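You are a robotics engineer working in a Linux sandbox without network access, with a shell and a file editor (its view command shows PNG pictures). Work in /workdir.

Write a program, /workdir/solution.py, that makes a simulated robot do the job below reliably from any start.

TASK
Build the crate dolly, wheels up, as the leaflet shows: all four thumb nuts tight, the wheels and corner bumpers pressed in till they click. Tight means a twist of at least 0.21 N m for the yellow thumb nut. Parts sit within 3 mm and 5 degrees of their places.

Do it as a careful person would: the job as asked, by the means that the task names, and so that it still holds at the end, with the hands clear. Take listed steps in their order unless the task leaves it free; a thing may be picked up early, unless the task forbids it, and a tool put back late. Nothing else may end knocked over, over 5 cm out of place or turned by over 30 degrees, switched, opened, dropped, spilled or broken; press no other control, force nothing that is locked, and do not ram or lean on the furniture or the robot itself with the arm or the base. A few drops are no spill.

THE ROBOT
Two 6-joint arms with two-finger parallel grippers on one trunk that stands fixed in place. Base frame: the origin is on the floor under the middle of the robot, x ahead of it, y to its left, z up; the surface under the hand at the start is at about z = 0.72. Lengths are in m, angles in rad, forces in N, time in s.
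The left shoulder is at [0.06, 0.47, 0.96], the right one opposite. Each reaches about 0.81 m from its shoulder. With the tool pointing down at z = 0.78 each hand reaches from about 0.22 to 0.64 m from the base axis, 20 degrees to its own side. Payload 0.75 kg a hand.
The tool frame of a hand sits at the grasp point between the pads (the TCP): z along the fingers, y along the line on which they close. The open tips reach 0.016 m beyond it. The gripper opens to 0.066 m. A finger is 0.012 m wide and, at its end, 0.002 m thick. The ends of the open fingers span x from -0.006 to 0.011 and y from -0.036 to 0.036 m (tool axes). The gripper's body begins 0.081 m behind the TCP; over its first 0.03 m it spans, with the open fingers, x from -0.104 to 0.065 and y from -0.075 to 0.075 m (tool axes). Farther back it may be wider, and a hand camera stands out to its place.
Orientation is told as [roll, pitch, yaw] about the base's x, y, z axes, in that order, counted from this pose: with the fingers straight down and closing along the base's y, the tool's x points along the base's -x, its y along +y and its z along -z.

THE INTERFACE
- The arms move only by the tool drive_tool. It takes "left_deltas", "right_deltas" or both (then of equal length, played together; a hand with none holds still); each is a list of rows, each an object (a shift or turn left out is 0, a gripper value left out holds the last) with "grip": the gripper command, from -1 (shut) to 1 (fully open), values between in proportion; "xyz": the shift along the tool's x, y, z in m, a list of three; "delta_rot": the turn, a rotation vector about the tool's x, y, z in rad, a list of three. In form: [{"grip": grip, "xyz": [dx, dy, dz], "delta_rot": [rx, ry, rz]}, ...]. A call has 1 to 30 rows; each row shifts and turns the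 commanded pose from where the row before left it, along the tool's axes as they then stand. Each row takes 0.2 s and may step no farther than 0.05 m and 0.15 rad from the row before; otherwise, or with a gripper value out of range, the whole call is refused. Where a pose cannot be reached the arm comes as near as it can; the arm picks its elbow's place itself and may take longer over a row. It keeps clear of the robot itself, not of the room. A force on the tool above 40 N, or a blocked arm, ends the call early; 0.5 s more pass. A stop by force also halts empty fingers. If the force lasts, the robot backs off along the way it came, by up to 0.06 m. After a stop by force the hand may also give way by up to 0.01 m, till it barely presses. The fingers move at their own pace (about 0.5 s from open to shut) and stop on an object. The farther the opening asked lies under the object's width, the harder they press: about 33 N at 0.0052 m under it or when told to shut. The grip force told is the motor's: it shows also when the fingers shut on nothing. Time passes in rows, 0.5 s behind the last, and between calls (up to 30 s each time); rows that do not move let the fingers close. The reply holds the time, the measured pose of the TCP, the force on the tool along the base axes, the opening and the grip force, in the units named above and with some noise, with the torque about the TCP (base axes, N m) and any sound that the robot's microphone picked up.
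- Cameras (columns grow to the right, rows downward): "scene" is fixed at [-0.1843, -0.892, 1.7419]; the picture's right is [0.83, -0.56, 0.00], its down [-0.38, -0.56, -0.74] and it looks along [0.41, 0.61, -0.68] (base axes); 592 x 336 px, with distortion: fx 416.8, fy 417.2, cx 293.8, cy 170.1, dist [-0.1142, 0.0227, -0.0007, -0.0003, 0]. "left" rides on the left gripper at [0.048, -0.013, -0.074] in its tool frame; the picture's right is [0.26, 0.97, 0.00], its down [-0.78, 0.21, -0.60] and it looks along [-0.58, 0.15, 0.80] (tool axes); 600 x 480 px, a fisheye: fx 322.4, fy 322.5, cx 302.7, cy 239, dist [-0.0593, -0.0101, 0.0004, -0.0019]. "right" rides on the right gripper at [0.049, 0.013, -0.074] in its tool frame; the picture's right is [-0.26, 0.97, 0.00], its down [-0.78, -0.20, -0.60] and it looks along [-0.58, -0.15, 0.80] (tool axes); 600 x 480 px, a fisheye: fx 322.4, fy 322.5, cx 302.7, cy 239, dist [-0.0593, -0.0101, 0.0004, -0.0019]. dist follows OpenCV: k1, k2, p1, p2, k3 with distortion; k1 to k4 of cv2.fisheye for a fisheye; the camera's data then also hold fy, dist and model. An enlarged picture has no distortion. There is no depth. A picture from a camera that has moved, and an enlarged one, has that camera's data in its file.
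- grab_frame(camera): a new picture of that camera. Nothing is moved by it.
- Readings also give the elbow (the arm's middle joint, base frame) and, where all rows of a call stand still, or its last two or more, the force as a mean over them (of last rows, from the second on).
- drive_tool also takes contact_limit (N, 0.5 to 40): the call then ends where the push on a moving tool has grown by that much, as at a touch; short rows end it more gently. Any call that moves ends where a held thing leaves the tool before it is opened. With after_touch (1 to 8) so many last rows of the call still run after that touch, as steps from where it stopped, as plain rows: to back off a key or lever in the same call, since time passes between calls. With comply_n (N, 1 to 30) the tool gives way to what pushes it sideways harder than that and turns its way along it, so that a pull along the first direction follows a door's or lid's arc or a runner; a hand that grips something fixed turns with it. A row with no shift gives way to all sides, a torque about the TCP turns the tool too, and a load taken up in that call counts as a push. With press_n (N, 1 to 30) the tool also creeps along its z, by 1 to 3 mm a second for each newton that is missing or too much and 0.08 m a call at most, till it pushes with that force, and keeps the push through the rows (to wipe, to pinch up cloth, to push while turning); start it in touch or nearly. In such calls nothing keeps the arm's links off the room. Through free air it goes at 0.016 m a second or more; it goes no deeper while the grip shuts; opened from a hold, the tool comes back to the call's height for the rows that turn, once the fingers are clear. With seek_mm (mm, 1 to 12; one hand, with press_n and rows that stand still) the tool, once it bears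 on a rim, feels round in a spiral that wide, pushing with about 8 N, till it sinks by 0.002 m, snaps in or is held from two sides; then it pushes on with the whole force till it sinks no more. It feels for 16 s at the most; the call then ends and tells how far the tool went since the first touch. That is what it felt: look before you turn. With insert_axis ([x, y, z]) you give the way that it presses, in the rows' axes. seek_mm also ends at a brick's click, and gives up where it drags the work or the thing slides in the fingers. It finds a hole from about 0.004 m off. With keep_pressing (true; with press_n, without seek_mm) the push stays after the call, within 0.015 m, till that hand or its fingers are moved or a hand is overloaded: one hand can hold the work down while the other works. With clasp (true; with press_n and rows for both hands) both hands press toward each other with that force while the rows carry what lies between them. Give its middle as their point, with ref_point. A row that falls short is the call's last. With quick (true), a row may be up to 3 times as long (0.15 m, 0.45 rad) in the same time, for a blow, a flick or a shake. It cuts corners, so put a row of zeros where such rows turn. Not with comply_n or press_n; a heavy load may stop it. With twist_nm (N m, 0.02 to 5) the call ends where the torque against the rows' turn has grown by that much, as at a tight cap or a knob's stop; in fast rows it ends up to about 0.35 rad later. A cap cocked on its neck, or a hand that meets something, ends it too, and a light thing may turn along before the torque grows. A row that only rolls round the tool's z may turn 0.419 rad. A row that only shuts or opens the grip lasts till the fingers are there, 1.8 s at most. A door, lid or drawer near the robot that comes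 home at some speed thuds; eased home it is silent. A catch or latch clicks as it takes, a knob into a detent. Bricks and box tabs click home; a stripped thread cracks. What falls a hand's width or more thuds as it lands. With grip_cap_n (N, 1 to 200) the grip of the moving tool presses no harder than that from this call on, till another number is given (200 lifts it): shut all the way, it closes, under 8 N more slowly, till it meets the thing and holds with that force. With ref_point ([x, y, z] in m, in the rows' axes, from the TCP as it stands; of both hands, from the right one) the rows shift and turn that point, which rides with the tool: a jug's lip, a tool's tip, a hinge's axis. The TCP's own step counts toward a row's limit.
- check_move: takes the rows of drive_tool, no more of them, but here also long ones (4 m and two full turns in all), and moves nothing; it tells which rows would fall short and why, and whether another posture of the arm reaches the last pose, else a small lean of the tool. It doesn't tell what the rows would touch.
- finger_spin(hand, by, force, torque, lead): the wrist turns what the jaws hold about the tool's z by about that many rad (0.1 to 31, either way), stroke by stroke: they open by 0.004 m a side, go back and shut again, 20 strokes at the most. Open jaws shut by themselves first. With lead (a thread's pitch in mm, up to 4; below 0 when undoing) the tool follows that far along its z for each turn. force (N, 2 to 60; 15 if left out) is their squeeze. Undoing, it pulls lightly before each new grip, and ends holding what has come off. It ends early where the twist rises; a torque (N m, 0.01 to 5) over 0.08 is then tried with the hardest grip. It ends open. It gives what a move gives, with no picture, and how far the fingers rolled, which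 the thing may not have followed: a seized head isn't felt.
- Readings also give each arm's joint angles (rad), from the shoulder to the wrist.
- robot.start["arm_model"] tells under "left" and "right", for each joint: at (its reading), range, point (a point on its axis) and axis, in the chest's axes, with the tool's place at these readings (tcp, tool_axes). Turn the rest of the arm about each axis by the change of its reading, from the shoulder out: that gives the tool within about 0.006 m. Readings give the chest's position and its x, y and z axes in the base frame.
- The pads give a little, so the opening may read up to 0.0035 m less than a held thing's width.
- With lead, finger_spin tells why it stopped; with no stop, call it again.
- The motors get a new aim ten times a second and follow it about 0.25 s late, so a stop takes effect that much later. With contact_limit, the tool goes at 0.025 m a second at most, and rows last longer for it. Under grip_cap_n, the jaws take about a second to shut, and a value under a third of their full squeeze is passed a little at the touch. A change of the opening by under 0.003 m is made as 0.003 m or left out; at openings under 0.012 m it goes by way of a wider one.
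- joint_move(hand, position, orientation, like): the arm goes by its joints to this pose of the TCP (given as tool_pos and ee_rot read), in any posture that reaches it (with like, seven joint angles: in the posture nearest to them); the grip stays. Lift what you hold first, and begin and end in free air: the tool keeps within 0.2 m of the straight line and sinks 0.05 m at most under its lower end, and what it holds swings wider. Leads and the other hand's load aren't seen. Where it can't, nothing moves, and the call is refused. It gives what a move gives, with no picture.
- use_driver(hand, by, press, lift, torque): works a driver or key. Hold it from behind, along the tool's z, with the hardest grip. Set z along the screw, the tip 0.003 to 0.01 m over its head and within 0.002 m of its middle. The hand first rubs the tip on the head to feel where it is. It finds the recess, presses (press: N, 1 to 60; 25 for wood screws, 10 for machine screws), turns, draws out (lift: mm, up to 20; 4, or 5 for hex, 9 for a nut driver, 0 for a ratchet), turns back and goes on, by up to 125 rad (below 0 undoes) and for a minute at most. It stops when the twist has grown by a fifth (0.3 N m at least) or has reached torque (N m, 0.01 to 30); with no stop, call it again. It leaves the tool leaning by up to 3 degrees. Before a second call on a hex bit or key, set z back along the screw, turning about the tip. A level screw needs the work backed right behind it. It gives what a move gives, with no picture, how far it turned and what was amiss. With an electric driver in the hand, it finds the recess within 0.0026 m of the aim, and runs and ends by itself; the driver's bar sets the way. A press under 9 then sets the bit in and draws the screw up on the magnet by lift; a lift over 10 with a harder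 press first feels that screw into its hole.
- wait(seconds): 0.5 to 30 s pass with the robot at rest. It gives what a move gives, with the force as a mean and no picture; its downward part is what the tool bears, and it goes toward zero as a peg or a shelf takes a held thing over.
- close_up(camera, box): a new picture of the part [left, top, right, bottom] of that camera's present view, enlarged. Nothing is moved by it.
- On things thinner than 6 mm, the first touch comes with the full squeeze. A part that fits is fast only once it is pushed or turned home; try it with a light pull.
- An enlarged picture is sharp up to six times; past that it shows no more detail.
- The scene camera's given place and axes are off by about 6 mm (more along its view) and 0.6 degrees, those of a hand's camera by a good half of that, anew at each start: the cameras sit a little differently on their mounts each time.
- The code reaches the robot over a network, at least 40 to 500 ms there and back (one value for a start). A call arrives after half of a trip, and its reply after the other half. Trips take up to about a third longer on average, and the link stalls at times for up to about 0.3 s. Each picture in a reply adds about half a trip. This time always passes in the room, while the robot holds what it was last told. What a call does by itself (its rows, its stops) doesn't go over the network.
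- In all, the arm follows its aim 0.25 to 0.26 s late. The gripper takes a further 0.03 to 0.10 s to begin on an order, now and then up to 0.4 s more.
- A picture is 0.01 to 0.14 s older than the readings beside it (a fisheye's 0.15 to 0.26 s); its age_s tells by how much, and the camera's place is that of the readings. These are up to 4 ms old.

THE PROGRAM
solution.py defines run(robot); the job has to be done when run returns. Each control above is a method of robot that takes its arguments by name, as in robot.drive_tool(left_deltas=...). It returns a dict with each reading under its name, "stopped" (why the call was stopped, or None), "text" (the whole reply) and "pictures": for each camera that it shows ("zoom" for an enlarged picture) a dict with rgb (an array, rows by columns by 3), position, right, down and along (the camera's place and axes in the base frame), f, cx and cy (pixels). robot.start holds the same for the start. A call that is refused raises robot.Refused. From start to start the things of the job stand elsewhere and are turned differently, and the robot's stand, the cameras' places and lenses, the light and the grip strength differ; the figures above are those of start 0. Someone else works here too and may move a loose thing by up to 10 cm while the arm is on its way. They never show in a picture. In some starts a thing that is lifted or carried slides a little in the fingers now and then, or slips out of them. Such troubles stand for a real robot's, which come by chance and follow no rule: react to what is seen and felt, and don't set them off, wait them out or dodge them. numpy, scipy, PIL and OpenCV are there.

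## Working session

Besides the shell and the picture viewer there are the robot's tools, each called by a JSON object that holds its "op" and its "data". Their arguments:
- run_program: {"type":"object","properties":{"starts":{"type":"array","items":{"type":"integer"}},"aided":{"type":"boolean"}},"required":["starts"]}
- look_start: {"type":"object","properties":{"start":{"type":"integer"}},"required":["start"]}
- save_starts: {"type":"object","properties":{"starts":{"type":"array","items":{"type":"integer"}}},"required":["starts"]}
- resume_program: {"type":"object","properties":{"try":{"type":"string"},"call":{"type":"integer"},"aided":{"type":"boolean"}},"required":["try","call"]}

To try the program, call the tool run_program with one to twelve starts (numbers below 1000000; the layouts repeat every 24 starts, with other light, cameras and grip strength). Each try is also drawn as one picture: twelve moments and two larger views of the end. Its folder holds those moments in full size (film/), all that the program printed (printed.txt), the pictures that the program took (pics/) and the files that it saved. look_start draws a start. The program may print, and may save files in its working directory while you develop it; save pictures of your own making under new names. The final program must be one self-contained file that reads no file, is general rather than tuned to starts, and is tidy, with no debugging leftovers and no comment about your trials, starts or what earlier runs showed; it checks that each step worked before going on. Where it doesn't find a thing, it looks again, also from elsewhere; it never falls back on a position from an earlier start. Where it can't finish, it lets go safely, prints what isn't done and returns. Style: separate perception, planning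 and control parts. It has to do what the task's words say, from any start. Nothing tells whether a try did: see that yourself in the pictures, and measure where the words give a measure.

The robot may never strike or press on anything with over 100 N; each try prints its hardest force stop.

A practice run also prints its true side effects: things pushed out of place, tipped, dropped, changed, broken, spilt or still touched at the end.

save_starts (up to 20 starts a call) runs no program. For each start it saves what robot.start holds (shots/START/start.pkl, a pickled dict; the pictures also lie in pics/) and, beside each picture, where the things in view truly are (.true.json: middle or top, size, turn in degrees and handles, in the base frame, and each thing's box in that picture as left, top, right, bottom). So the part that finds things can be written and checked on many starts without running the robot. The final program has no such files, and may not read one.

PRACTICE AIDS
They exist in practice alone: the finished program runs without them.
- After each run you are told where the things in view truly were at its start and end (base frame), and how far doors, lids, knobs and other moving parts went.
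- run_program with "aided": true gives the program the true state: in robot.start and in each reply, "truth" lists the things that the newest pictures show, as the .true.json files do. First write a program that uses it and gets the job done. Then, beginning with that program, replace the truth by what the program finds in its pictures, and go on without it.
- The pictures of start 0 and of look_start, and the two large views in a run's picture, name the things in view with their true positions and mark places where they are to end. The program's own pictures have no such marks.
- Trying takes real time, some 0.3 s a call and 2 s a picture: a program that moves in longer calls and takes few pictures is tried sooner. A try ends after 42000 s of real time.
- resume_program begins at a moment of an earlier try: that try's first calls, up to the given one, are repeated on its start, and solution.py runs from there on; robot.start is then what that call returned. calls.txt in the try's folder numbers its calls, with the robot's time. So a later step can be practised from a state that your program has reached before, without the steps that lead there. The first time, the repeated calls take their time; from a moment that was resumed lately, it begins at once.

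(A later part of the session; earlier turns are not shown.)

```bash
cd /workdir && for f in src/p0_base.py src/p1_shape.py src/p1b_kit.py src/p2_kin.py; do echo "#### $f"; cat $f; done
```

```text
#### src/p0_base.py
import math

import cv2
import numpy as np
from scipy.spatial import ConvexHull
from scipy.spatial.transform import Rotation

MM = 0.001
DEG = math.pi / 180
EX, EY, EZ = np.eye(3)


# ======================================================================
# Rigid motions
# ======================================================================

def unit(v):
    v = np.asarray(v, float)
    return v / np.maximum(np.linalg.norm(v, axis=-1, keepdims=True), 1e-12)


def turn(vector):
    return cv2.Rodrigues(np.array(vector, float))[0]


def turn_vector(matrix):
    return Rotation.from_matrix(matrix[:3, :3]).as_rotvec()


def pose(position=(0, 0, 0), axes=None):
    out = np.eye(4)
    out[:3, 3] = position
    if axes is not None:
        out[:3, :3] = axes
    return out


def inverse(frame):
    return pose(-frame[:3, :3].T @ frame[:3, 3], frame[:3, :3].T)


def carry(frame, points):
    return np.asarray(points, float) @ frame[:3, :3].T + frame[:3, 3]


def shifted(frame, shift):
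    return pose(frame[:3, 3] + shift, frame[:3, :3])


def twisted(frame, twist, pivot=None):
    """The frame turned by twist[3:] about the pivot, then shifted by twist[:3]."""
    pivot = frame[:3, 3] if pivot is None else pivot
    spin = turn(twist[3:])
    return pose(pivot + spin @ (frame[:3, 3] - pivot) + twist[:3], spin @ frame[:3, :3])


def twist_between(start, end):
    return np.r_[end[:3, 3] - start[:3, 3], turn_vector(end[:3, :3] @ start[:3, :3].T)]


def angle_between(a, b):
    return math.atan2(np.linalg.norm(np.cross(a, b)), np.dot(a, b))


def turn_onto(a, b):
    """The least rotation that takes direction a to direction b."""
    return turn(unit(np.cross(a, b)) * angle_between(a, b))


def wrapped(angle, period=2 * math.pi):
    return (angle + period / 2) % period - period / 2
#### src/p1_shape.py
from p0_base import *
# ======================================================================
# Shapes: edges to match in pictures, and convex solids
# ======================================================================

class Solid:
    """A convex body, as the planes that bound it."""

    def __init__(self, corners):
        corners = np.asarray(corners, float).reshape(-1, 3)
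        planes = ConvexHull(corners).equations
        self.planes = planes[np.unique(planes.round(4), axis=0, return_index=True)[1]]
        self.centre = (corners.min(0) + corners.max(0)) / 2
        self.radius = np.linalg.norm(corners - self.centre, axis=1).max()

    def hides(self, eye, points, margin):
        """Which points lie behind the body, grown by the margin, as seen from the eye."""
        rays = points - eye
        along = np.clip(rays @ (self.centre - eye) / (rays * rays).sum(1), 0, 1)
        miss = eye + along[:, None] * rays - self.centre
        hidden = (miss * miss).sum(1) < (self.radius + max(margin, 0)) ** 2
        if hidden.any():
            height = self.planes[:, :3] @ eye + self.planes[:, 3] - margin
            slope = rays[hidden] @ self.planes[:, :3].T
            cross = -height / np.where(np.abs(slope) < 1e-12, 1e-12, slope)
            enter = np.where(slope <= -1e-12, cross, 0).max(1)
            leave = np.where(slope > -1e-12, cross, 1).min(1)
            hidden[hidden] = enter < np.minimum(leave, 1)
        return hidden

    def distance(self, points):
        return (points @ self.planes[:, :3].T + self.planes[:, 3]).max(1)


class Shape:
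    """Points on the edges of a thing, each with its direction and the two faces that meet there."""

    def __init__(self, step=1.0 * MM):
        self.step = step
        self.edges = np.zeros((0, 13))
        self.solids = []

    def counts(self, lengths):
        return np.maximum(1, np.round(lengths / self.step)).astype(int)

    def add_edges(self, start, end, face_a, face_b, sharp):
        start, end, face_a, face_b = (
            np.reshape(v, (-1, 3)) for v in np.broadcast_arrays(start, end, face_a, face_b))
        counts = self.counts(np.linalg.norm(end - start, axis=1))
        index = np.repeat(np.arange(len(counts)), counts)
        share = np.concatenate([(np.arange(n) + 0.5) / n for n in counts])[:, None]
        points = start[index] + share * (end - start)[index]
        rows = np.c_[points, unit(end - start)[index], face_a[index], face_b[index],
                     np.full(len(index), float(sharp))]
        self.edges = np.vstack([self.edges, rows])

    def loft(self, rings, sharp_rings, sharp_sides=False, solid=True):
        """A body through closed rings that run anticlockwise about the way from first to last."""
        rings = np.asarray(rings, float)
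        following = np.roll(rings, -1, axis=1)
        faces = unit(np.cross(following[:-1] + following[1:] - rings[:-1] - rings[1:],
                              rings[1:] - rings[:-1]))
        cap = unit(np.cross(rings[0], following[0]).sum(0))
        bands = [-cap, *faces, cap]
        for k, ring in enumerate(rings):
            self.add_edges(ring, following[k], bands[k], bands[k + 1], k in sharp_rings)
        self.add_edges(rings[:-1], rings[1:], np.roll(faces, 1, axis=1), faces, sharp_sides)
        if solid:
            self.solids.append(Solid(rings[:, ::max(1, rings.shape[1] // 16)]))

    def lathe(self, profile, sharp_rings, frame=np.eye(4), solid=True):
        """A round body about z, from (radius, height) pairs."""
        self.loft([carry(frame, circle(r, z)) for r, z in profile], sharp_rings, solid=solid)

    def prism(self, outline, low, high, frame=np.eye(4), solid=True):
        rings = [carry(frame, [(x, y, z) for x, y in outline]) for z in (low, high)]
        self.loft(rings, (0, 1), sharp_sides=True, solid=solid)

    def box(self, low, high):
        outline = [low[:2], (high[0], low[1]), high[:2], (low[0], high[1])]
        self.prism(outline, low[2], high[2])

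    def mark(self, radius, frame):
        """A circle on a face: the rim of a hole or the border of a colour."""
        ring = carry(frame, circle(radius, 0))
        self.add_edges(ring, np.roll(ring, -1, axis=0), frame[:3, 2], frame[:3, 2], True)

    def outline(self, eye):
        """The edge points that face the eye, and their directions."""
        sight = eye - self.edges[:, :3]
        a = (sight * self.edges[:, 6:9]).sum(1) > 0
        b = (sight * self.edges[:, 9:12]).sum(1) > 0
        shown = self.edges[(a != b) | (a & (self.edges[:, 12] > 0))]
        return shown[:, :3], shown[:, 3:6]


def circle(radius, height, count=48):
    angles = np.arange(count) * 2 * math.pi / count
    return np.c_[radius * np.cos(angles), radius * np.sin(angles), np.full(count, height)]


def rounded_rectangle(half_x, half_y, radius, height):
    ring = []
    for k, (sx, sy) in enumerate(((1, 1), (-1, 1), (-1, -1), (1, -1))):
        for angle in (k + np.linspace(0, 1, 8)) * math.pi / 2:
            ring.append((sx * (half_x - radius) + radius * math.cos(angle),
                         sy * (half_y - radius) + radius * math.sin(angle), height))
    return np.array(ring)


class Body:
    """A shape at a pose; the margin grows it where it hides other things."""

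    def __init__(self, shape, frame, margin=-0.3 * MM):
        self.shape, self.frame, self.margin = shape, frame, margin

    def hides(self, eye, points):
        back = inverse(self.frame)
        eye, points = carry(back, eye), carry(back, points)
        hidden = np.zeros(len(points), bool)
        for solid in self.shape.solids:
            hidden |= solid.hides(eye, points, self.margin)
        return hidden

    def distance(self, points):
        local = carry(inverse(self.frame), points)
        return np.min([solid.distance(local) for solid in self.shape.solids], axis=0)
#### src/p1b_kit.py
from p0_base import *
from p1_shape import *
from p2_kin import *
# ======================================================================
# The kit and the hand: shapes and sizes
# ======================================================================

TABLE_TOP = 0.720
MAT_THICKNESS, DECK_THICKNESS = 6 * MM, 16 * MM
MAT_TOP = TABLE_TOP + MAT_THICKNESS
ROW, STUD, PIN = 66 * MM, 72 * MM, 135 * MM
PEG_X, PEG_Y = 112 * MM, 187 * MM
DECK_HALF = np.array([125, 200]) * MM
STUD_HEIGHT, PEG_HEIGHT = 26 * MM, 12.8 * MM
BRACE_THICKNESS, PLATE_THICKNESS = 8 * MM, 3 * MM
AXLE_HEIGHT, CHEEK_HEIGHT = 34.5 * MM, 42 * MM
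WHEEL_RADIUS, AXLE_REACH = 25 * MM, 19 * MM
NUT_HEIGHT, BUMPER_HEIGHT = 16 * MM, 21 * MM
TIP = 15.7 * MM
TIP_MIDDLE = 5 * MM
FULL_WIDTH = 66 * MM
CORNERS = [(sx, sy) for sx in (1, -1) for sy in (1, -1)]
Z_TO_X = np.array([[0.0, 0, 1], [1, 0, 0], [0, 1, 0]])


def millimetres(values):
    return np.array(values, float) * MM


def deck_shape():
    """Origin in the middle of the face that carries the studs; y along the rows."""
    shape = Shape(step=1.5 * MM)
    shape.loft([rounded_rectangle(*(DECK_HALF - inset), 16 * MM - inset, z)
                for inset, z in millimetres([(0, -12), (0, -1.3), (1.3, 0)])], (0,))
    for x in (-28, 0, 28):
        shape.box(millimetres((x - 1, -180, 0)), millimetres((x + 1, 180, 4)))
    shape.step = 0.7 * MM
    for sx, sy in CORNERS:
        for x, y, radius, height, chamfer in ((ROW, STUD, 3.8 * MM, STUD_HEIGHT, 0.7 * MM),
                                              (ROW, PIN, 3.75 * MM, 12.4 * MM, 1.05 * MM),
                                              (PEG_X, PEG_Y, 5.7 * MM, PEG_HEIGHT, 1.2 * MM)):
            shape.lathe([(radius, 0), (radius, height - chamfer), (radius - chamfer, height)],
                        (2,), pose((sx * x, sy * y, 0)))
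    return shape


def mat_shape():
    """Origin in the middle of its top."""
    shape = Shape(step=2 * MM)
    shape.box(np.r_[-MAT_HALF, -MAT_THICKNESS], np.r_[MAT_HALF, 0])
    return shape


def brace_shape():
    """Origin in the middle of the underside; y along it."""
    shape = Shape()
    shape.box(millimetres((-19.9, -155, 0)), millimetres((19.9, 155, 8)))
    for y in (-PIN, -STUD, STUD, PIN):
        shape.mark(4.2 * MM, pose((0, y, BRACE_THICKNESS)))
    return shape


def fork_shape():
    """Origin under the hole between the cheeks; the tail points along -y."""
    shape = Shape()
    shape.box(millimetres((-16.3, -76.8, 0)), millimetres((16.3, 19.6, 3)))
    for y in (0, STUD - PIN):
        shape.mark(4.7 * MM, pose((0, y, PLATE_THICKNESS)))
    half = millimetres([(19.6, 3), (13.2, 30.5), (11.8, 42), (6.2, 42), (4.2, 39.5), (4.2, 30.5)])
    for x in millimetres((-16.3, 13.5)):
        shape.prism([*half, *(half[::-1] * (-1, 1))], 0, 2.8 * MM, pose((x, 0, 0), Z_TO_X), solid=False)
        for piece in (half[1:], half[1:] * (-1, 1), [*half[:2], *(half[:2] * (-1, 1))]):
            shape.solids.append(Solid([(x + t, y, z) for y, z in piece for t in (0, 2.8 * MM)]))
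    return shape


def nut_shape():
    """Origin in the middle of the underside."""
    shape = Shape()
    shape.lathe(millimetres([(14.8, 0), (14.8, 15.4), (14.2, 16)]), (0,))
    shape.mark(4.4 * MM, pose((0, 0, NUT_HEIGHT)))
    return shape


def wheel_shape():
    """Origin in the middle; z along the axle."""
    shape = Shape()
    shoulder = [(21.9, 10.1), (23.45, 9.7), (24.6, 8.55), (25, 7)]
    shape.lathe(millimetres([(r, -z) for r, z in shoulder] + shoulder[::-1]), ())
    shape.lathe(millimetres([(8, -12.1), (8, 12.1)]), (0, 1))
    shape.lathe(millimetres([(3, -19), (3.9, -18.1), (3.9, 18.1), (3, 19)]), (0, 3))
    shape.mark(18 * MM, pose((0, 0, 10.1 * MM)))
    shape.mark(18 * MM, pose((0, 0, -10.1 * MM), DOWN))
    return shape


def bumper_shape():
    """Origin in the middle of the underside."""
    shape = Shape()
    shape.lathe(millimetres([(18, 0), (18, 17.5), (15, 21)]), (0, 2))
    return shape


def finger_shape(side):
    """In the tool's axes, with the jaws shut."""
    def section(back, front, inner, outer, z):
        ring = millimetres([(back, inner, z), (front, inner, z), (front, outer, z), (back, outer, z)])
        return ring if side > 0 else (ring * (1, -1, 1))[::-1]

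    shape = Shape()
    knuckle = section(-18, 20.2, 4.8, 23.3, -35)
    shape.loft([knuckle, section(0.2, 10, -0.1, 1.8, 15.7)], ())
    shape.edges = shape.edges[shape.edges[:, 2] > -34.9 * MM]
    shape.solids.append(Solid([knuckle, section(-29, 24, 7, 34, -64)]))
    shape.solids.append(Solid([section(15, 22, 4.5, 27, -38), section(15, 29, 6, 34, -48),
                               section(15, 29, 7, 34, -64)]))
    return shape


MAT_HALF = np.array([172, 420]) * MM
SHAPES = {"deck": deck_shape(), "mat": mat_shape(), "brace": brace_shape(), "fork": fork_shape(),
          "nut": nut_shape(), "wheel": wheel_shape(), "bumper": bumper_shape()}
FINGERS = {side: finger_shape(side) for side in (1, -1)}


def finger_bodies(tool, width, margin):
    return [Body(FINGERS[side], tool @ pose((0, side * width / 2, 0)), margin) for side in (1, -1)]
#### src/p2_kin.py
from p0_base import *
# ======================================================================
# Kinematics of one arm
# ======================================================================

DOWN = np.diag([-1.0, 1.0, -1.0])


def about_y(angle):
    c, s = math.cos(angle), math.sin(angle)
    return np.array([[c, 0, s], [0, 1, 0], [-s, 0, c]])


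def about_z(angle):
    c, s = math.cos(angle), math.sin(angle)
    return np.array([[c, -s, 0], [s, c, 0], [0, 0, 1]])


class Chain:
    """Waist, shoulder, elbow and a three-joint wrist."""

    UPPER, FORE, HAND, CRANK = 0.3059, 0.3000, 0.1997, 0.1974
    LOW = np.array([-3.0, -1.75, 0.25, -3.0, 0.2, -3.0])
    HIGH = np.array([3.0, 1.2, 3.0, 3.0, 2.17, 3.0])

    def __init__(self, shoulder):
        self.shoulder = np.array(shoulder, float)

    def links(self, q):
        """The tool's pose, and a point on each joint's axis with that axis."""
        waist = about_z(q[0])
        fore = waist @ about_y(q[1] + q[2])
        rolled = fore @ about_z(q[3])
        tool = rolled @ about_y(q[4]) @ about_z(q[5])
        elbow = self.shoulder + self.UPPER * (waist @ about_y(q[1] + self.CRANK))[:, 2]
        wrist = elbow + self.FORE * fore[:, 2]
        points = np.array([self.shoulder, self.shoulder, elbow, wrist, wrist, wrist])
        axes = np.array([EZ, waist[:, 1], waist[:, 1], fore[:, 2], rolled[:, 1], tool[:, 2]])
        return pose(wrist + self.HAND * tool[:, 2], tool), points, axes

    def forward(self, q):
        return self.links(q)[0]

    def jacobian(self, q):
        tool, points, axes = self.links(q)
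        return np.vstack([np.cross(axes, tool[:3, 3] - points).T, axes.T])

    def loads(self, q):
        """Each joint's load from the arm's weight, as a share of what it bears held out level."""
        tool, points, axes = self.links(q)
        hand = points[3] + 0.1 * tool[:3, 2]
        moments = np.zeros((6, 3))
        moments[1:5] = 1.0 * (hand - points[1:5])
        moments[1:3] += 0.8 * ((points[2] + points[3]) / 2 - points[1:3])
        moments[1] += 0.8 * 0.7 * (points[2] - points[1])
        return (np.cross(moments, -EZ) * axes).sum(1) / (1, 1.24, 0.52, 0.1, 0.1, 1)

    def stretch(self, tool):
        """How far the wrist is from the shoulder."""
        return np.linalg.norm(tool[:3, 3] - self.HAND * tool[:3, 2] - self.shoulder)

    def solve(self, tool):
        """The joint angles for a pose, elbow up; out of reach, those of the straight arm."""
        x, y, z = tool[:3, 3] - self.HAND * tool[:3, 2] - self.shoulder
        bend = (x * x + y * y + z * z - self.UPPER ** 2 - self.FORE ** 2) / (2 * self.UPPER * self.FORE)
        bend = math.acos(min(1.0, max(-1.0, bend)))
        lift = math.atan2(math.hypot(x, y), z) - math.atan2(
            self.FORE * math.sin(bend), self.UPPER + self.FORE * math.cos(bend))
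        waist = math.atan2(y, x)
        rest = (about_z(waist) @ about_y(lift + bend)).T @ tool[:3, :3]
        return np.array([waist, lift - self.CRANK, bend + self.CRANK,
                         math.atan2(rest[1, 2], rest[0, 2]),
                         math.acos(min(1.0, max(-1.0, rest[2, 2]))),
                         math.atan2(rest[2, 1], -rest[2, 0])])

    def allows(self, q):
        return bool(np.all(q > self.LOW) and np.all(q < self.HIGH))
```

```bash
cd /workdir && for f in src/p3_view.py src/p4_belief.py src/xlog.py src/dev.py src/devarm.py; do echo "#### $f"; cat $f; done
```

```text
#### src/p3_view.py
from p0_base import *
from p1_shape import *
# ======================================================================
# Perception: pictures, and fitting shapes to their edges
# ======================================================================

class View:
    """One picture with its lens and the pose of its camera."""

    BINS = 8

    def __init__(self, picture):
        self.rgb = np.asarray(picture["rgb"])
        self.height, self.width = self.rgb.shape[:2]
        self.model = picture.get("model") if picture.get("dist") is not None else None
        self.dist = picture.get("dist")
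        self.focal = np.array([picture["f"], picture.get("fy", picture["f"])], float)
        self.centre = np.array([picture["cx"], picture["cy"]], float) + PIXEL_ORIGIN
        axes = np.array([picture["right"], picture["down"], picture["along"]], float).T
        self.frame = pose(picture["position"], Rotation.from_matrix(axes).as_matrix())
        self.blockers = []
        self.tone = cv2.GaussianBlur(np.log(self.rgb.astype(np.float32) + 20), (0, 0), 0.8)
        self._maps = {}

    @property
    def eye(self):
        return self.frame[:3, 3]

    def project(self, points):
        local = (np.asarray(points, float) - self.eye) @ self.frame[:3, :3]
        if self.model == "fisheye":
            off_axis = np.maximum(np.hypot(local[..., 0], local[..., 1]), 1e-9)
            angle = np.minimum(np.arctan2(off_axis, local[..., 2]), 1.5)
            flat = local[..., :2] * (self._fisheye(angle) / off_axis)[..., None]
        else:
            flat = local[..., :2] / np.maximum(local[..., 2:], 1e-4)
            if self.model:
                flat = self._radial(flat)
        return flat * self.focal + self.centre

    def _fisheye(self, angle):
        return angle * np.polyval([*self.dist[::-1], 1], angle * angle)

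    def _radial(self, flat):
        k1, k2, p1, p2, k3 = self.dist
        x, y = flat[..., 0], flat[..., 1]
        square = np.minimum(x * x + y * y, 1.5)
        gain = np.polyval([k3, k2, k1, 1], square)
        return np.stack([x * gain + 2 * p1 * x * y + p2 * (square + 2 * x * x),
                         y * gain + 2 * p2 * x * y + p1 * (square + 2 * y * y)], -1)

    def rays(self, pixels):
        flat = (np.asarray(pixels, float) - self.centre) / self.focal
        if self.model == "fisheye":
            radius = np.maximum(np.linalg.norm(flat, axis=-1), 1e-9)
            angles = np.linspace(0, 1.4, 300)
            angle = np.interp(radius, self._fisheye(angles), angles)
            flat = flat * (np.tan(angle) / radius)[..., None]
        elif self.model:
            bent = flat
            for _ in range(8):
                flat = flat + bent - self._radial(flat)
        local = np.concatenate([flat, np.ones_like(flat[..., :1])], -1)
        return unit(local) @ self.frame[:3, :3].T

    def on_level(self, pixels, height):
        rays = self.rays(pixels)
        return self.eye + rays * ((height - self.eye[2]) / np.minimum(rays[..., 2:], -1e-3))

    def contains(self, pixels, border=3):
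        inside = ((pixels[..., 0] > border) & (pixels[..., 0] < self.width - 1 - border)
                  & (pixels[..., 1] > border) & (pixels[..., 1] < self.height - 1 - border))
        if self.model == "fisheye":
            inside &= np.linalg.norm(pixels - self.centre, axis=-1) < 0.49 * self.width
        return inside

    def sees(self, points, bodies=()):
        seen = self.contains(self.project(points))
        for body in (*self.blockers, *bodies):
            if seen.any():
                seen[seen] = ~body.hides(self.eye, points[seen])
        return seen

    def sample(self, image, pixels):
        grid = np.asarray(pixels, np.float32).reshape(len(pixels), -1, 2)
        values = cv2.remap(image, grid, None, cv2.INTER_LINEAR, borderMode=cv2.BORDER_REPLICATE)
        return values.reshape(*np.shape(pixels)[:-1], -1)

    def edge_maps(self, blur):
        """How near each pixel is to an edge, for each direction of the edge's normal."""
        if not self._maps:
            dx = cv2.Sobel(self.tone, cv2.CV_32F, 1, 0) / 8
            dy = cv2.Sobel(self.tone, cv2.CV_32F, 0, 1) / 8
            xx, xy, yy = (dx * dx).mean(2), (dx * dy).mean(2), (dy * dy).mean(2)
            size = np.sqrt(np.hypot(xx - yy, 2 * xy))
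            peak = cv2.dilate(size, np.ones((3, 3), np.uint8))
            strength = edge_strength(size) * (size > 0.75 * peak)
            angle = np.arctan2(2 * xy, xx - yy)
            self._maps[0] = [
                strength * np.clip(2 * np.cos(angle - 2 * math.pi * k / self.BINS) - 1, 0, 1)
                for k in range(self.BINS)]
        if blur not in self._maps:
            disc = cv2.getStructuringElement(cv2.MORPH_ELLIPSE, (2 * (blur // 2) + 1,) * 2)
            maps = np.array([cv2.GaussianBlur(cv2.dilate(m, disc), (0, 0), 0.6 * blur)
                             for m in self._maps[0]])
            maps[:, [0, -1], :] = maps[:, :, [0, -1]] = 0
            self._maps[blur] = maps
        return self._maps[blur]


PIXEL_ORIGIN = 0.0


def edge_strength(gradient):
    """0 for the grain of a picture, towards 1 for a plain edge."""
    square = np.maximum(gradient - 0.006, 0) ** 2
    return square / (square + 0.022 ** 2)


class Outline:
    """The edge points of some bodies that a view shows, spread evenly over the picture."""

    def __init__(self, view, bodies, others=(), spacing=4.0):
        self.view = view
        points, tangents = [], []
        for body in bodies:
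            local, direction = body.shape.outline(carry(inverse(body.frame), view.eye))
            points.append(carry(body.frame, local))
            tangents.append(direction @ body.frame[:3, :3].T)
        points, tangents = np.vstack(points), np.vstack(tangents)
        pixels = view.project(points)
        keep = view.contains(pixels)
        keep &= np.linalg.norm(np.cross(tangents, unit(points - view.eye)), axis=1) > 0.25
        points, tangents, pixels = points[keep], tangents[keep], pixels[keep]
        keep = np.flatnonzero(view.sees(points, (*bodies, *others)))
        cells = (pixels[keep] // spacing).astype(int) @ (1, 4096)
        keep = keep[np.unique(cells, return_index=True)[1]]
        self.points, self.tangents, self.pixels = points[keep], tangents[keep], pixels[keep]
        along = unit(view.project(self.points + 0.1 * MM * self.tangents) - self.pixels)
        self.normals = along[:, ::-1] * (1, -1)

    def __len__(self):
        return len(self.points)

    def flow(self, pivot):
        """Pixels moved by each point per unit of twist about the pivot: (points, 2, 6)."""
        step = 0.05 * MM
        shift = np.stack([self.view.project(self.points + step * axis) - self.pixels
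                          for axis in np.eye(3)], -1) / step
        spin = np.cross((self.points - pivot)[:, None, :], shift)
        return np.concatenate([shift, spin], -1)

    def edges_found(self, reach):
        """Offsets and strengths of the picture's edges along each point's normal."""
        steps = np.arange(-reach - 2, reach + 3, dtype=float)
        across = self.pixels[:, None, :] + steps[None, :, None] * self.normals[:, None, :]
        along = self.normals[:, None, ::-1] * (1, -1)
        left, middle, right = (self.view.sample(self.view.tone, across + k * along)
                               for k in (-1.3, 0, 1.3))
        profile = (left + middle + right) / 3
        normal = np.sqrt(((profile[:, 2:] - profile[:, :-2]) ** 2).mean(2)) / 2
        sideways = np.sqrt(((right - left) ** 2).mean(2))[:, 2:-2] / 2.6
        before, here, after = normal[:, :-2], normal[:, 1:-1], normal[:, 2:]
        peak = (here >= before) & (here > after) & (sideways < 0.6 * here)
        offsets = steps[2:-2] + 0.5 * (before - after) / np.minimum(before - 2 * here + after, -1e-9)
        return np.where(peak, offsets, 0), np.where(peak, edge_strength(here), 0)


class Fit:
    """A fitted motion, how much of the outline bears it out, and how sure it is."""

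    def __init__(self, motion, support, count, covariance):
        self.motion, self.support, self.count, self.covariance = motion, support, count, covariance


def moved_bodies(bodies, motion):
    return [Body(b.shape, motion @ b.frame, b.margin) for b in bodies]


def search_motion(views, bodies, others, pivot, spread, keep=3):
    """Twists that bring the outlines roughly onto edges, best first: a shrinking random search."""
    random = np.random.default_rng(0)
    sets = []
    for view in views:
        outline = Outline(view, bodies, others, spacing=6.0)
        if len(outline):
            pick = random.permutation(len(outline))[:300]
            angle = np.arctan2(outline.normals[pick, 1], outline.normals[pick, 0])
            bins = np.round(angle / math.pi * View.BINS).astype(int) % View.BINS
            flow = (outline.flow(pivot)[pick] @ spread).astype(np.float32)
            sets.append((view, outline.pixels[pick].astype(np.float32), bins, flow))
    if not sets:
        return [np.zeros(6)]
    flows = np.vstack([s[3] for s in sets]).reshape(-1, 6).astype(float)
    gains, modes = np.linalg.eigh(2 * flows.T @ flows / len(flows))
    gains = np.sqrt(np.maximum(gains, 1e-9))

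    def score(trials, blur):
        total = 0
        for view, pixels, bins, flow in sets:
            moved = pixels + (trials.astype(np.float32) @ flow.reshape(-1, 6).T).reshape(len(trials), -1, 2)
            columns = np.clip(moved[..., 0] + 0.5, 0, view.width - 1).astype(np.int32)
            rows = np.clip(moved[..., 1] + 0.5, 0, view.height - 1).astype(np.int32)
            total = total + view.edge_maps(blur)[bins, rows, columns].sum(1)
        return total * 2 / len(flows) - 0.004 * (trials * trials).sum(1)

    def distinct(trials, scores, apart, count):
        scaled, chosen = trials @ modes * gains, []
        scores = scores.copy()
        while len(chosen) < count and scores.max() > -np.inf:
            chosen.append(scores.argmax())
            scores[np.linalg.norm(scaled - scaled[chosen[-1]], axis=1) < apart] = -np.inf
        return trials[chosen]

    blurs = [b for b in (16, 8, 4) if b < 0.8 * gains.max()] + [2]
    trials = np.vstack([np.zeros(6), 1.2 * random.standard_normal((4000, 6))])
    for blur in blurs:
        trials = distinct(trials, score(trials, blur), blur, 16)
        for size in (1.0, 0.7, 0.4):
            steps = random.standard_normal((len(trials), 40, 6)) * np.minimum(size * blur / gains, 0.6)
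            steps[:, 0] = 0
            near = trials[:, None] + steps @ modes.T
            best = score(near.reshape(-1, 6), blur).reshape(len(trials), -1).argmax(1)
            trials = near[np.arange(len(trials)), best]
    return list(distinct(trials, score(trials, 2), 3, keep) @ spread.T)


def refine_motion(views, bodies, others, pivot, spread, twist, widths=(4.0, 2.0, 1.0)):
    """Least squares on the nearest edges, with the spread as the prior."""
    prior = np.linalg.inv(spread @ spread.T)
    information, support, count = prior, 0.0, 0
    for width in widths:
        motion = twisted(np.eye(4), twist, pivot)
        outlines = [Outline(view, moved_bodies(bodies, motion), others) for view in views]
        outlines = [o for o in outlines if len(o)]
        if not outlines:
            break
        rates = np.vstack([np.einsum("ni,nij->nj", o.normals, o.flow(pivot + twist[:3]))
                           for o in outlines])
        found = [o.edges_found(int(2.5 * width) + 1) for o in outlines]
        offsets, strengths = np.vstack([f[0] for f in found]), np.vstack([f[1] for f in found])
        rows, step = np.arange(len(rates)), np.zeros(6)
        for scale in np.geomspace(width, max(0.5 * width, 0.7), 5):
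            misses = offsets - (rates @ step)[:, None]
            weights = strengths / (1 + (misses / (1.5 * scale)) ** 2) ** 2
            best = weights.argmax(1)
            weight, miss = weights[rows, best], misses[rows, best]
            weighted = rates * weight[:, None] / (1.5 * scale) ** 2
            information = prior + weighted.T @ rates
            step = step + np.linalg.solve(information, weighted.T @ miss - prior @ (twist + step))
        twist = np.r_[twist[:3] + step[:3], turn_vector(turn(step[3:]) @ turn(twist[3:]))]
        support, count = float(weight.mean()), len(weight)
    return Fit(twisted(np.eye(4), twist, pivot), support, count, np.linalg.inv(information))


def fit_bodies(views, bodies, pivot, spread, others=(), search=True):
    """The rigid motion of the bodies that lays their outlines on the edges in the views."""
    spread = np.diag(spread) if np.ndim(spread) == 1 else spread
    starts = search_motion(views, bodies, others, pivot, spread) if search else [np.zeros(6)]
    fits = [refine_motion(views, bodies, others, pivot, spread, twist) for twist in starts]
    return max(fits, key=lambda fit: fit.support)
#### src/p4_belief.py
from p0_base import *
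from p2_kin import *
from p1b_kit import *
from p3_view import *
# ======================================================================
# Perception: where the hands, the mat and the deck truly are
# ======================================================================

class Belief:
    """A Kalman filter over the errors of both arms' readings and the poses of the mat and deck.

    An arm's error is an offset of each joint, a give in proportion to its load,
    and a small rest that is forgotten as the joint moves on.
    """

    OFFSET = np.array([15, 15, 25, 25, 30, 25]) * 1e-3
    GIVE = np.array([0, 15, 15, 15, 15, 0]) * 1e-3
    REST = np.array([1.5, 1.5, 2, 2.5, 2.5, 2.5]) * 1e-3
    MEMORY = 0.4

    def __init__(self, chains):
        self.chains = chains
        self.slots = {"left": slice(0, 18), "right": slice(18, 36), "mat": slice(36, 42), "deck": slice(42, 48)}
        self.errors = {side: np.zeros((3, 6)) for side in chains}
        self.angles = {}
        self.frames = {}
        self.covariance = np.diag(np.r_[np.tile(np.r_[self.OFFSET, self.GIVE, self.REST], 2), np.zeros(12)] ** 2)

    def weights(self, side, q):
        return np.array([np.ones(6), self.chains[side].loads(q), np.ones(6)])

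    def error(self, side, q):
        return (self.errors[side] * self.weights(side, q)).sum(0)

    def true_tool(self, side, q):
        return self.chains[side].forward(q + self.error(side, q))

    def reading_for(self, side, tool):
        """The joint readings at which the tool truly has this pose."""
        q = self.chains[side].solve(tool)
        return q - self.error(side, q)

    def follow(self, side, q):
        """Forget the rest of the error as far as the arm has moved."""
        kept = np.exp(-np.linalg.norm(q - self.angles.get(side, q)) / self.MEMORY)
        self.angles[side] = q
        rest = np.arange(48)[self.slots[side]][12:]
        self.errors[side][2] *= kept
        self.covariance[rest] *= kept
        self.covariance[:, rest] *= kept
        self.covariance[rest, rest] += (1 - kept ** 2) * self.REST ** 2

    def place(self, name, frame, spread):
        slot = self.slots[name]
        self.frames[name] = frame
        self.covariance[slot] = self.covariance[:, slot] = 0
        self.loosen(name, spread)

    def loosen(self, name, spread):
        slot = self.slots[name]
        self.covariance[slot, slot] += np.diag(np.square(spread))

    def rates(self, side, name, pivot):
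        """How the thing seems to move about the pivot, to the hand's camera, with each unknown."""
        q = self.angles[side]
        _, points, axes = self.chains[side].links(q)
        joints = np.vstack([np.cross(axes, pivot - points).T, axes.T])
        rates = np.zeros((6, 48))
        rates[:, self.slots[side]] = -np.hstack([joints * w for w in self.weights(side, q)])
        if name:
            own = np.eye(6)
            own[:3, 3:] = np.cross(np.eye(3), pivot - self.frames[name][:3, 3]).T
            rates[:, self.slots[name]] = own
        return rates

    def spread(self, side, name, pivot):
        rates = self.rates(side, name, pivot)
        return rates @ self.covariance @ rates.T + np.diag([0.1 * MM] * 3 + [0.3e-3] * 3) ** 2

    def learn(self, side, name, pivot, fit):
        """Take in a fit that was made with spread() as its prior."""
        prior = self.spread(side, name, pivot)
        gain = self.covariance @ self.rates(side, name, pivot).T @ np.linalg.inv(prior)
        step = gain @ np.r_[carry(fit.motion, pivot) - pivot, turn_vector(fit.motion)]
        self.covariance -= gain @ (prior - fit.covariance) @ gain.T
        for key in self.errors:
            self.errors[key] += step[self.slots[key]].reshape(3, 6)
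        for key in self.frames:
            self.frames[key] = twisted(self.frames[key], step[self.slots[key]])
#### src/xlog.py
"""development logger: wraps the robot, keeps every call and reply in log.pkl"""
import pickle, time
class Logged:
    def __init__(s, robot):
        s._r=robot; s.start=robot.start; s.Refused=robot.Refused; s._f=open('log.pkl','wb'); s._n=0; s._t=time.time(); s._dump('start',{},robot.start)
    def _dump(s,name,kw,r):
        r={k:v for k,v in r.items()}
        r['pictures']={c:{a:b for a,b in p.items() if a!='rgb'} for c,p in r.get('pictures',{}).items()}
        pickle.dump((s._n,name,kw,r,time.time()-s._t),s._f); s._f.flush()
    def __getattr__(s,name):
        f=getattr(s._r,name)
        def call(**kw):
            r=f(**kw); s._n+=1; s._dump(name,kw,r); return r
        return call
def load(run):
    out=[]
    with open(run+'/log.pkl','rb') as f:
        while True:
            try: out.append(pickle.load(f))
            except EOFError: return out
#### src/dev.py
import json,glob,cv2,numpy as np,sys
from p0_base import *
from p1_shape import *
from p3_view import *
def rundir(r): return sorted(glob.glob(f'/workdir/runs/{r}*'))[0]
def picture(r,n,cam='*'):
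    f=glob.glob(f'{rundir(r)}/pics/{n:03d}_{cam}.png')[0]
    p=json.load(open(f[:-4]+'.json')); p['rgb']=cv2.imread(f)[:,:,::-1].copy(); return p
def overlay(view,bodies,others=(),scale=1.0,box=None,gamma=0.75,spacing=3):
    im=(255*(view.rgb[:,:,::-1]/255.)**gamma).astype(np.uint8)
    x0,y0=(box[0],box[1]) if box else (0,0)
    if box: im=im[box[1]:box[3],box[0]:box[2]]
    im=cv2.resize(im,None,fx=scale,fy=scale,interpolation=cv2.INTER_CUBIC)
    if bodies:
        o=Outline(view,bodies,others,spacing=spacing)
        if len(o):
            off,st=o.edges_found(3); w=(st/(1+(off/1.05)**2)**2).max(1)
            for p,ww in zip(o.pixels,w):
                q=((p-(x0,y0)+0.5)*scale-0.5)*16
                cv2.circle(im,(int(q[0]),int(q[1])),12,(0,255,0) if ww>0.3 else (0,0,255),-1,cv2.LINE_AA,4)
    return im
sys.path.insert(0,'/workdir/tmp')
from mont import montage
#### src/devarm.py
from p0_base import *
from p2_kin import *
CH={'left':Chain((0.06,0.47,0.96)),'right':Chain((0.06,-0.47,0.96))}
def toolpose(r,h): return pose(r[h+'_tool_pos'],Rotation.from_euler('xyz',r[h+'_ee_rot']).as_matrix()@DOWN)
def tool(p,yaw=0,pitch=0,roll=0):
    "pitch>0: fingers point away from the camera side"
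    return pose(p,about_z(yaw*DEG)@about_y(-pitch*DEG)@turn(EX*roll*DEG)@DOWN)
def euler(T): return Rotation.from_matrix(T[:3,:3]@DOWN).as_euler('xyz').tolist()
def row(A,B,**k):
    D=inverse(A)@B
    return dict(xyz=D[:3,3].tolist(),delta_rot=turn_vector(D).tolist(),**k)
class Raw:
    def __init__(s,robot): s.r=robot; s.cmd={}; s.log=[]
    def jm(s,h,T):
        r=s.r.joint_move(hand=h,position=T[:3,3].tolist(),orientation=euler(T)); s.cmd[h]=T; s.last=r; s.note(r); return r
    def note(s,r): s.log.append(({h:T.copy() for h,T in s.cmd.items()},{k:v for k,v in r.items() if k not in('pictures','text','truth')}))
    def go(s,goals,step=0.03,rstep=0.12,still=0,joint=False,**kw):
        n=1
        for h,T in goals.items():
            t=twist_between(s.cmd[h],T); n=max(n,math.ceil(np.linalg.norm(t[:3])/step),math.ceil(np.linalg.norm(t[3:])/rstep))
        rows={}
        for h,T in goals.items():
            t=twist_between(s.cmd[h],T); P=[twisted(s.cmd[h],t*k/n) for k in range(n+1)]
            rows[h+'_deltas']=[row(a,b) for a,b in zip(P,P[1:])]+[{}]*still; s.cmd[h]=T
        for k in range(0,n+still,30):
            r=s.r.drive_tool(**{a:b[k:k+30] for a,b in rows.items()},**kw)
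        s.last=r; s.note(r); return r
    def grip(s,**g):
        r=s.r.drive_tool(**{h+'_deltas':[{'grip':v}] for h,v in g.items()}); s.last=r; s.note(r); return r
def which(robot):
    import pickle
    for s in range(24):
        d=pickle.load(open(f'/workdir/shots/{s}/start.pkl','rb'))
        if d['left_tool_pos']==robot.start['left_tool_pos'] and d['right_tool_pos']==robot.start['right_tool_pos'] and d['left_torque']==robot.start['left_torque']: return s
```

View /workdir/start0/pics/000_scene.png

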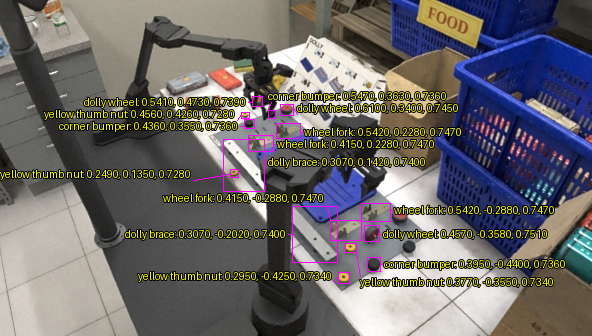

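```bash
cd /workdir && cat src/devfit.py tmp/c1.py tmp/c4.py tmp/mont.py tmp/truth.py solution.py; ls runs; ls runs/006*/ runs/006*/pics | head -80
```

```text
"""development only: bundle fit of shape parameters and poses"""
from dev import *
import copy
class Memo:
    def __init__(s): s.rec=[]; s.i=0; s.replay=False
    def cls(s,solids):
        memo=s
        class S(Shape):
            def counts(self,lengths):
                if memo.replay: memo.i+=1; return memo.rec[memo.i-1]
                c=Shape.counts(self,lengths); memo.rec.append(c); return c
            def loft(self,*a,**k):
                if memo.replay: k['solid']=False
                return Shape.loft(self,*a,**k)
        return S
def bundle(builders,G,free,obs,widths=(4,3,2,1.5,1,1),sig=3*MM,verbose=True):
    """builders: name->f(G,S). obs: list of dict(views=[..], parts=[(name,frame)], others=[Body], pivot, spread(6)); each obs has own rigid motion 'M'"""
    G=dict(G); G0=dict(G)
    for o in obs: o.setdefault('M',np.eye(4))
    for width in widths:
        shapes={}; dsh={}
        for nm,b in builders.items():
            m=Memo(); shapes[nm]=b(G,m.cls(True)); m.replay=True; d=[]
            for k in free:
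                m.i=0; g=dict(G); g[k]+=1e-5; d.append((b(g,m.cls(False)).edges[:,:3]-shapes[nm].edges[:,:3])/1e-5)
            dsh[nm]=np.stack(d,-1)
        from scipy.spatial import cKDTree
        trees={nm:cKDTree(s.edges[:,:3]) for nm,s in shapes.items()}
        rows=[];offs=[];sts=[]; n=len(free)+6*len(obs); own=[]
        for j,o in enumerate(obs):
            bodies=[Body(shapes[nm],o['M']@F) for nm,F in o['parts']]; o['bodies']=bodies
            for v in o['views']:
                for (nm,F),b in zip(o['parts'],bodies):
                    ol=Outline(v,[b],[x for x in bodies if x is not b]+list(o.get('others',[])),spacing=3)
                    if not len(ol): continue
                    fl=np.einsum('ni,nij->nj',ol.normals,ol.flow(o['pivot']))
                    idx=trees[nm].query(carry(inverse(b.frame),ol.points))[1]
                    R=np.zeros((len(ol),n)); R[:,:len(free)]=np.einsum('ni,nik->nk',fl[:,:3]@b.frame[:3,:3],dsh[nm][idx]); R[:,len(free)+6*j:len(free)+6*j+6]=fl
                    a,s=ol.edges_found(int(2.5*width)+1); rows.append(R); offs.append(a); sts.append(s*(1 if v.model is None else 0.7)); own+= [j]*len(ol)
        R=np.vstack(rows);A=np.vstack(offs);S=np.vstack(sts); own=np.array(own)
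        pri=np.r_[[1/sig**2]*len(free),np.concatenate([1/np.array(o['spread'])**2 for o in obs])]
        cur=np.r_[[G[k]-G0[k] for k in free],np.concatenate([np.r_[carry(o['M'],o['pivot'])-o['pivot'],turn_vector(o['M'])] for o in obs])]
        step=np.zeros(n); ar=np.arange(len(R))
        for sc in np.geomspace(width,max(.5*width,.6),6):
            mi=A-(R@step)[:,None]; W=S/(1+(mi/(1.5*sc))**2)**2; b=W.argmax(1); w=W[ar,b]; m=mi[ar,b]
            Wr=R*w[:,None]/(1.5*sc)**2; H=np.diag(pri)+Wr.T@R
            step+=np.linalg.solve(H,Wr.T@m-pri*(cur+step))
        for i,k in enumerate(free): G[k]+=step[i]
        for j,o in enumerate(obs):
            o['M']=twisted(np.eye(4),step[len(free)+6*j:len(free)+6*j+6],o['pivot'])@o['M']; o['support']=w[own==j].mean() if (own==j).any() else 0
    sd=np.sqrt(np.diag(np.linalg.inv(H)))
    if verbose:
        print(' '.join('%s=%.2f(%.2f)'%(k,G[k]/MM,sd[i]/MM) for i,k in enumerate(free))); print('support',' '.join('%.2f'%o['support'] for o in obs[-16:]), 'rms',np.sqrt((w*m*m).sum()/w.sum()))
    shapes={nm:b(G,Shape) for nm,b in builders.items()}
    for o in obs: o['bodies']=[Body(shapes[nm],o['M']@F) for nm,F in o['parts']]
    return G
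DOWN=np.diag([-1.,1,-1])
def toolpose(r,h): return pose(r[h+'_tool_pos'],Rotation.from_euler('xyz',r[h+'_ee_rot']).as_matrix()@DOWN)
def mount(h):
    s=1 if h=='left' else -1
    A=np.array([[0.256*s,0.9667,0],[-0.7762,0.2052*s,-0.5962],[-0.5763,0.153*s,0.8028]]).T
    return pose((0.049,-0.0128*s,-0.074),Rotation.from_matrix(A).as_matrix())
import sys,pickle,time; sys.path.insert(0,'/workdir/src')
from devparts import *
from xlog import load
np.set_printoptions(precision=1,suppress=True,linewidth=200)
G=pickle.load(open('/workdir/tmp/G3.pkl','rb')); G=G if isinstance(G,dict) else G[0]
print({k:round(v*1000,1) for k,v in G.items()})
OFF={0:(0,0),5:(.1,.05),10:(.1,-.1),22:(.05,-.05)}
shapes={'deck':deck(G),'brace':brace(G),'mat':mat(G)}
obs=[]
for st,o in OFF.items():
    O=pose((*o,0)); parts=[('deck',O),('brace',O@pose((.307,.142,.74))),('brace',O@pose((.307,-.202,.74))),('mat',O)]
    for h in ('left','right'):
        fs=sorted(glob.glob(f'/workdir/runs/009_start{st}/pics/*_{h}.png'))[1:]
        ns=[int(f.split('/')[-1][:3]) for f in fs]
        vs=[View(picture(f'009_start{st}',n)) for n in ns]
        cals=[]
        for v in vs[:4]:
            T=v.frame@inverse(mount(h)); f=fit_bodies([v],hand(T,.0659,-.3*MM),v.eye,np.array([.003]*3+[.004]*3)); cals.append((f.support,inverse(T)@f.motion@T)); v._maps={}
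        cal=max(cals,key=lambda c:c[0])[1]
        print(st,h,[(round(s,2),(c[:3,3]*1000).round(1).tolist()) for s,c in cals])
        for k,v in enumerate(vs):
            T=v.frame@inverse(mount(h)); v.blockers=hand(T@cal,.0659,3*MM)
            f=fit_bodies([v],[Body(shapes[n],F) for n,F in parts],v.eye,np.array([.008]*3+[.025]*3)); v._maps={}
            obs.append(dict(st=st,h=h,k=k,n=ns[k],cal=cal,M=f.motion,support=f.support,count=f.count,cov=f.covariance,cam=v.frame))
        print('  ',' '.join('%.2f'%o['support'] for o in obs[-16:]))
pickle.dump(obs,open('/workdir/tmp/c1.pkl','wb'))
import sys,pickle,time; sys.path.insert(0,'/workdir/src')
from dev import *
from p4_belief import *
from devarm import CH,toolpose
cv2.setNumThreads(1)
np.set_printoptions(precision=1,suppress=True,linewidth=200)
obs=pickle.load(open('/workdir/tmp/c1.pkl','rb'))
from devfit import mount
OFF={0:(0,0),5:(.1,.05),10:(.1,-.1),22:(.05,-.05)}
for st in map(int,sys.argv[1:]):
    B=Belief(CH); o=OFF[st]
    B.place('deck',pose((.481+o[0],-.03+o[1],.742)),[.01,.01,.0003,.001,.001,.02])
    B.place('mat',pose((.4415+o[0],-.03+o[1],.726)),[.01,.01,.0003,.0005,.0005,.02])
    for ob in sorted([x for x in obs if x['st']==st],key=lambda x:(x['k']+10)%16):
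        h=ob['h']; v=View(picture(f'009_start{st}',ob['n']))
        q=CH[h].solve(v.frame@inverse(mount(h))); B.follow(h,q); mt=inverse(ob['cal'])@mount(h)
        line=f"{h[0]}{ob['k']:2d}"
        for name in ('deck','mat'):
            T=B.true_tool(h,q); v.frame=T@mt; v.blockers=finger_bodies(T,.0659,3*MM)
            pivot=T[:3,3].copy(); S=B.spread(h,name,pivot)
            f=fit_bodies([v],[Body(SHAPES[name],B.frames[name])],pivot,np.linalg.cholesky(S),others=[Body(SHAPES['deck'],B.frames['deck'],3*MM)] if name=='mat' else [])
            z=np.r_[carry(f.motion,pivot)-pivot,turn_vector(f.motion)]
            line+=f" | {name} {f.support:.2f} {f.count:4d} {z*1000} chi {z@np.linalg.solve(S,z):.0f}"
            if f.count>30 and f.support>.3: B.learn(h,name,pivot,f)
        print(line)
    for h in CH: print(h,B.errors[h][:2]*1000)
    for n in B.frames: print(n,(B.frames[n][:3,3]-(*o,0))*1000,turn_vector(B.frames[n])*1000)
import sys,cv2,glob,numpy as np,os
def montage(fs,out,cols=4,size=400,labels=None):
    ims=[]
    for k,f in enumerate(fs):
        i=cv2.imread(f) if isinstance(f,str) else f
        s=size/max(i.shape[:2]); i=cv2.resize(i,None,fx=s,fy=s,interpolation=cv2.INTER_AREA if s<1 else cv2.INTER_CUBIC)
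        o=np.zeros((size,size,3),np.uint8); o[:i.shape[0],:i.shape[1]]=i[:size,:size]
        lab=labels[k] if labels else (os.path.basename(f)[:-4] if isinstance(f,str) else str(k))
        cv2.putText(o,lab,(3,14),0,0.5,(0,255,0),1); ims.append(o)
    while len(ims)%cols: ims.append(np.zeros_like(ims[0]))
    cv2.imwrite(out,np.vstack([np.hstack(ims[i:i+cols]) for i in range(0,len(ims),cols)]))
if __name__=='__main__':
    run=glob.glob(f'/workdir/runs/{sys.argv[1]}*')[0]
    ns=[]
    for a in sys.argv[4:]:
        ns+= list(range(int(a.split('-')[0]),int(a.split('-')[1])+1)) if '-' in a else [int(a)]
    fs=[f for n in ns for f in sorted(glob.glob(f'{run}/pics/{n:03d}_*.png'))]
    montage(fs,'/workdir/tmp/a.png',int(sys.argv[2]),int(sys.argv[3]))
import json,glob,pickle
def truth(s):
    T={}
    for f in glob.glob(f'/workdir/shots/{s}/pics/*.true.json'):
        for t in json.load(open(f))['things']:
            T[(t['name'],tuple(t['centre']))]=t
    return [T[k] for k in sorted(T)]
if __name__=='__main__':
    names=set()
    for s in range(24):
        T=truth(s)
        print('---',s,len(T))
        for n in sorted({t['name'] for t in T}):
            names.add(n)
            print('  ',n[:14],' | '.join('%d,%d,%d y%d%s'%(t['centre'][0]*1000+.5,round(t['centre'][1]*1000),round(t['centre'][2]*1000),t['yaw'],' T%d'%t['tilt'] if t['tilt'] else '') for t in T if t['name']==n))
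    print(names)
import sys,time,pickle; sys.path.insert(0,'/workdir/src')
from devarm import *
def run(robot):
    a=Raw(robot); v=which(robot)
    G={'left':tool((0.45,0.15,0.88),-20),'right':tool((0.45,-0.15,0.88),20)}
    for h in G: a.jm(h,G[h])
    q0={h:CH[h].solve(G[h]) for h in G}
    def at(dl,dr,**k): a.go({'left':CH['left'].forward(q0['left']+dl),'right':CH['right'].forward(q0['right']+dr)},**k)
    I=np.eye(6)
    if v in (0,1,2):
        st=0.003 if v==1 else 0.002
        for k in [*range(1,21),*range(19,-21,-1),*range(-19,1)]:
            at(I[v]*k*st,I[v+3]*k*0.002)
    if v==3:
        for k in range(25): at(I[0]*k*1e-5,I[5]*k*1e-5)
        for k in range(40): at(I[2]*0.02*(k%2),np.ones(6)*0.03*(k%2))
    pickle.dump(a.log,open('raw.pkl','wb'))
002_start1
004_start0
005_start0
006_start0
007_start0
008_start0
009_start0
009_start10
009_start22
009_start5
010_start0
010_start1
010_start2
010_start3
runs/006_start0/:
calls.txt
film
film.png
log.pkl
pics
printed.txt
solution.py

runs/006_start0/pics:
000_left.json
000_left.png
000_right.json
000_right.png
000_scene.json
000_scene.png
004_left.json
004_left.png
005_zoom.json
005_zoom.png
006_zoom.json
006_zoom.png
007_zoom.json
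007_zoom.png
011_left.json
011_left.png
012_zoom.json
012_zoom.png
013_zoom.json
013_zoom.png
016_left.json
016_left.png
017_zoom.json
017_zoom.png
018_zoom.json
018_zoom.png
020_left.json
020_left.png
021_zoom.json
021_zoom.png
023_zoom.json
023_zoom.png
026_left.json
026_left.png
027_zoom.json
027_zoom.png
029_zoom.json
029_zoom.png
032_left.json
032_left.png
033_zoom.json
033_zoom.png
034_zoom.json
034_zoom.png
038_left.json
038_left.png
039_zoom.json
039_zoom.png
040_zoom.json
040_zoom.png
046_left.json
046_left.png
047_zoom.json
047_zoom.png
048_zoom.json
048_zoom.png
052_left.json
052_left.png
053_zoom.json
053_zoom.png
054_zoom.json
054_zoom.png
057_left.json
057_left.png
058_zoom.json
058_zoom.png
059_zoom.json
059_zoom.png
063_left.json
063_left.png
```

```bash
cd /workdir && ls runs/006_start0/pics/*.png | xargs -n1 basename | tr '\n' ' '; python3 tmp/mont.py 006 4 480 4 5 6 7 11 16 20 26 32 38 46 52
```

```text
000_left.png 000_right.png 000_scene.png 004_left.png 005_zoom.png 006_zoom.png 007_zoom.png 011_left.png 012_zoom.png 013_zoom.png 016_left.png 017_zoom.png 018_zoom.png 020_left.png 021_zoom.png 023_zoom.png 026_left.png 027_zoom.png 029_zoom.png 032_left.png 033_zoom.png 034_zoom.png 038_left.png 039_zoom.png 040_zoom.png 046_left.png 047_zoom.png 048_zoom.png 052_left.png 053_zoom.png 054_zoom.png 057_left.png 058_zoom.png 059_zoom.png 063_left.png 064_zoom.png 066_left.png 067_zoom.png 069_left.png 070_zoom.png 073_left.png 074_zoom.png 076_left.png 077_zoom.png 080_right.png 081_zoom.png 082_zoom.png 086_right.png 087_zoom.png 088_zoom.png 092_right.png 093_zoom.png 094_zoom.png 097_right.png 099_zoom.png 100_zoom.png 103_right.png 104_zoom.png 105_zoom.png 
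```

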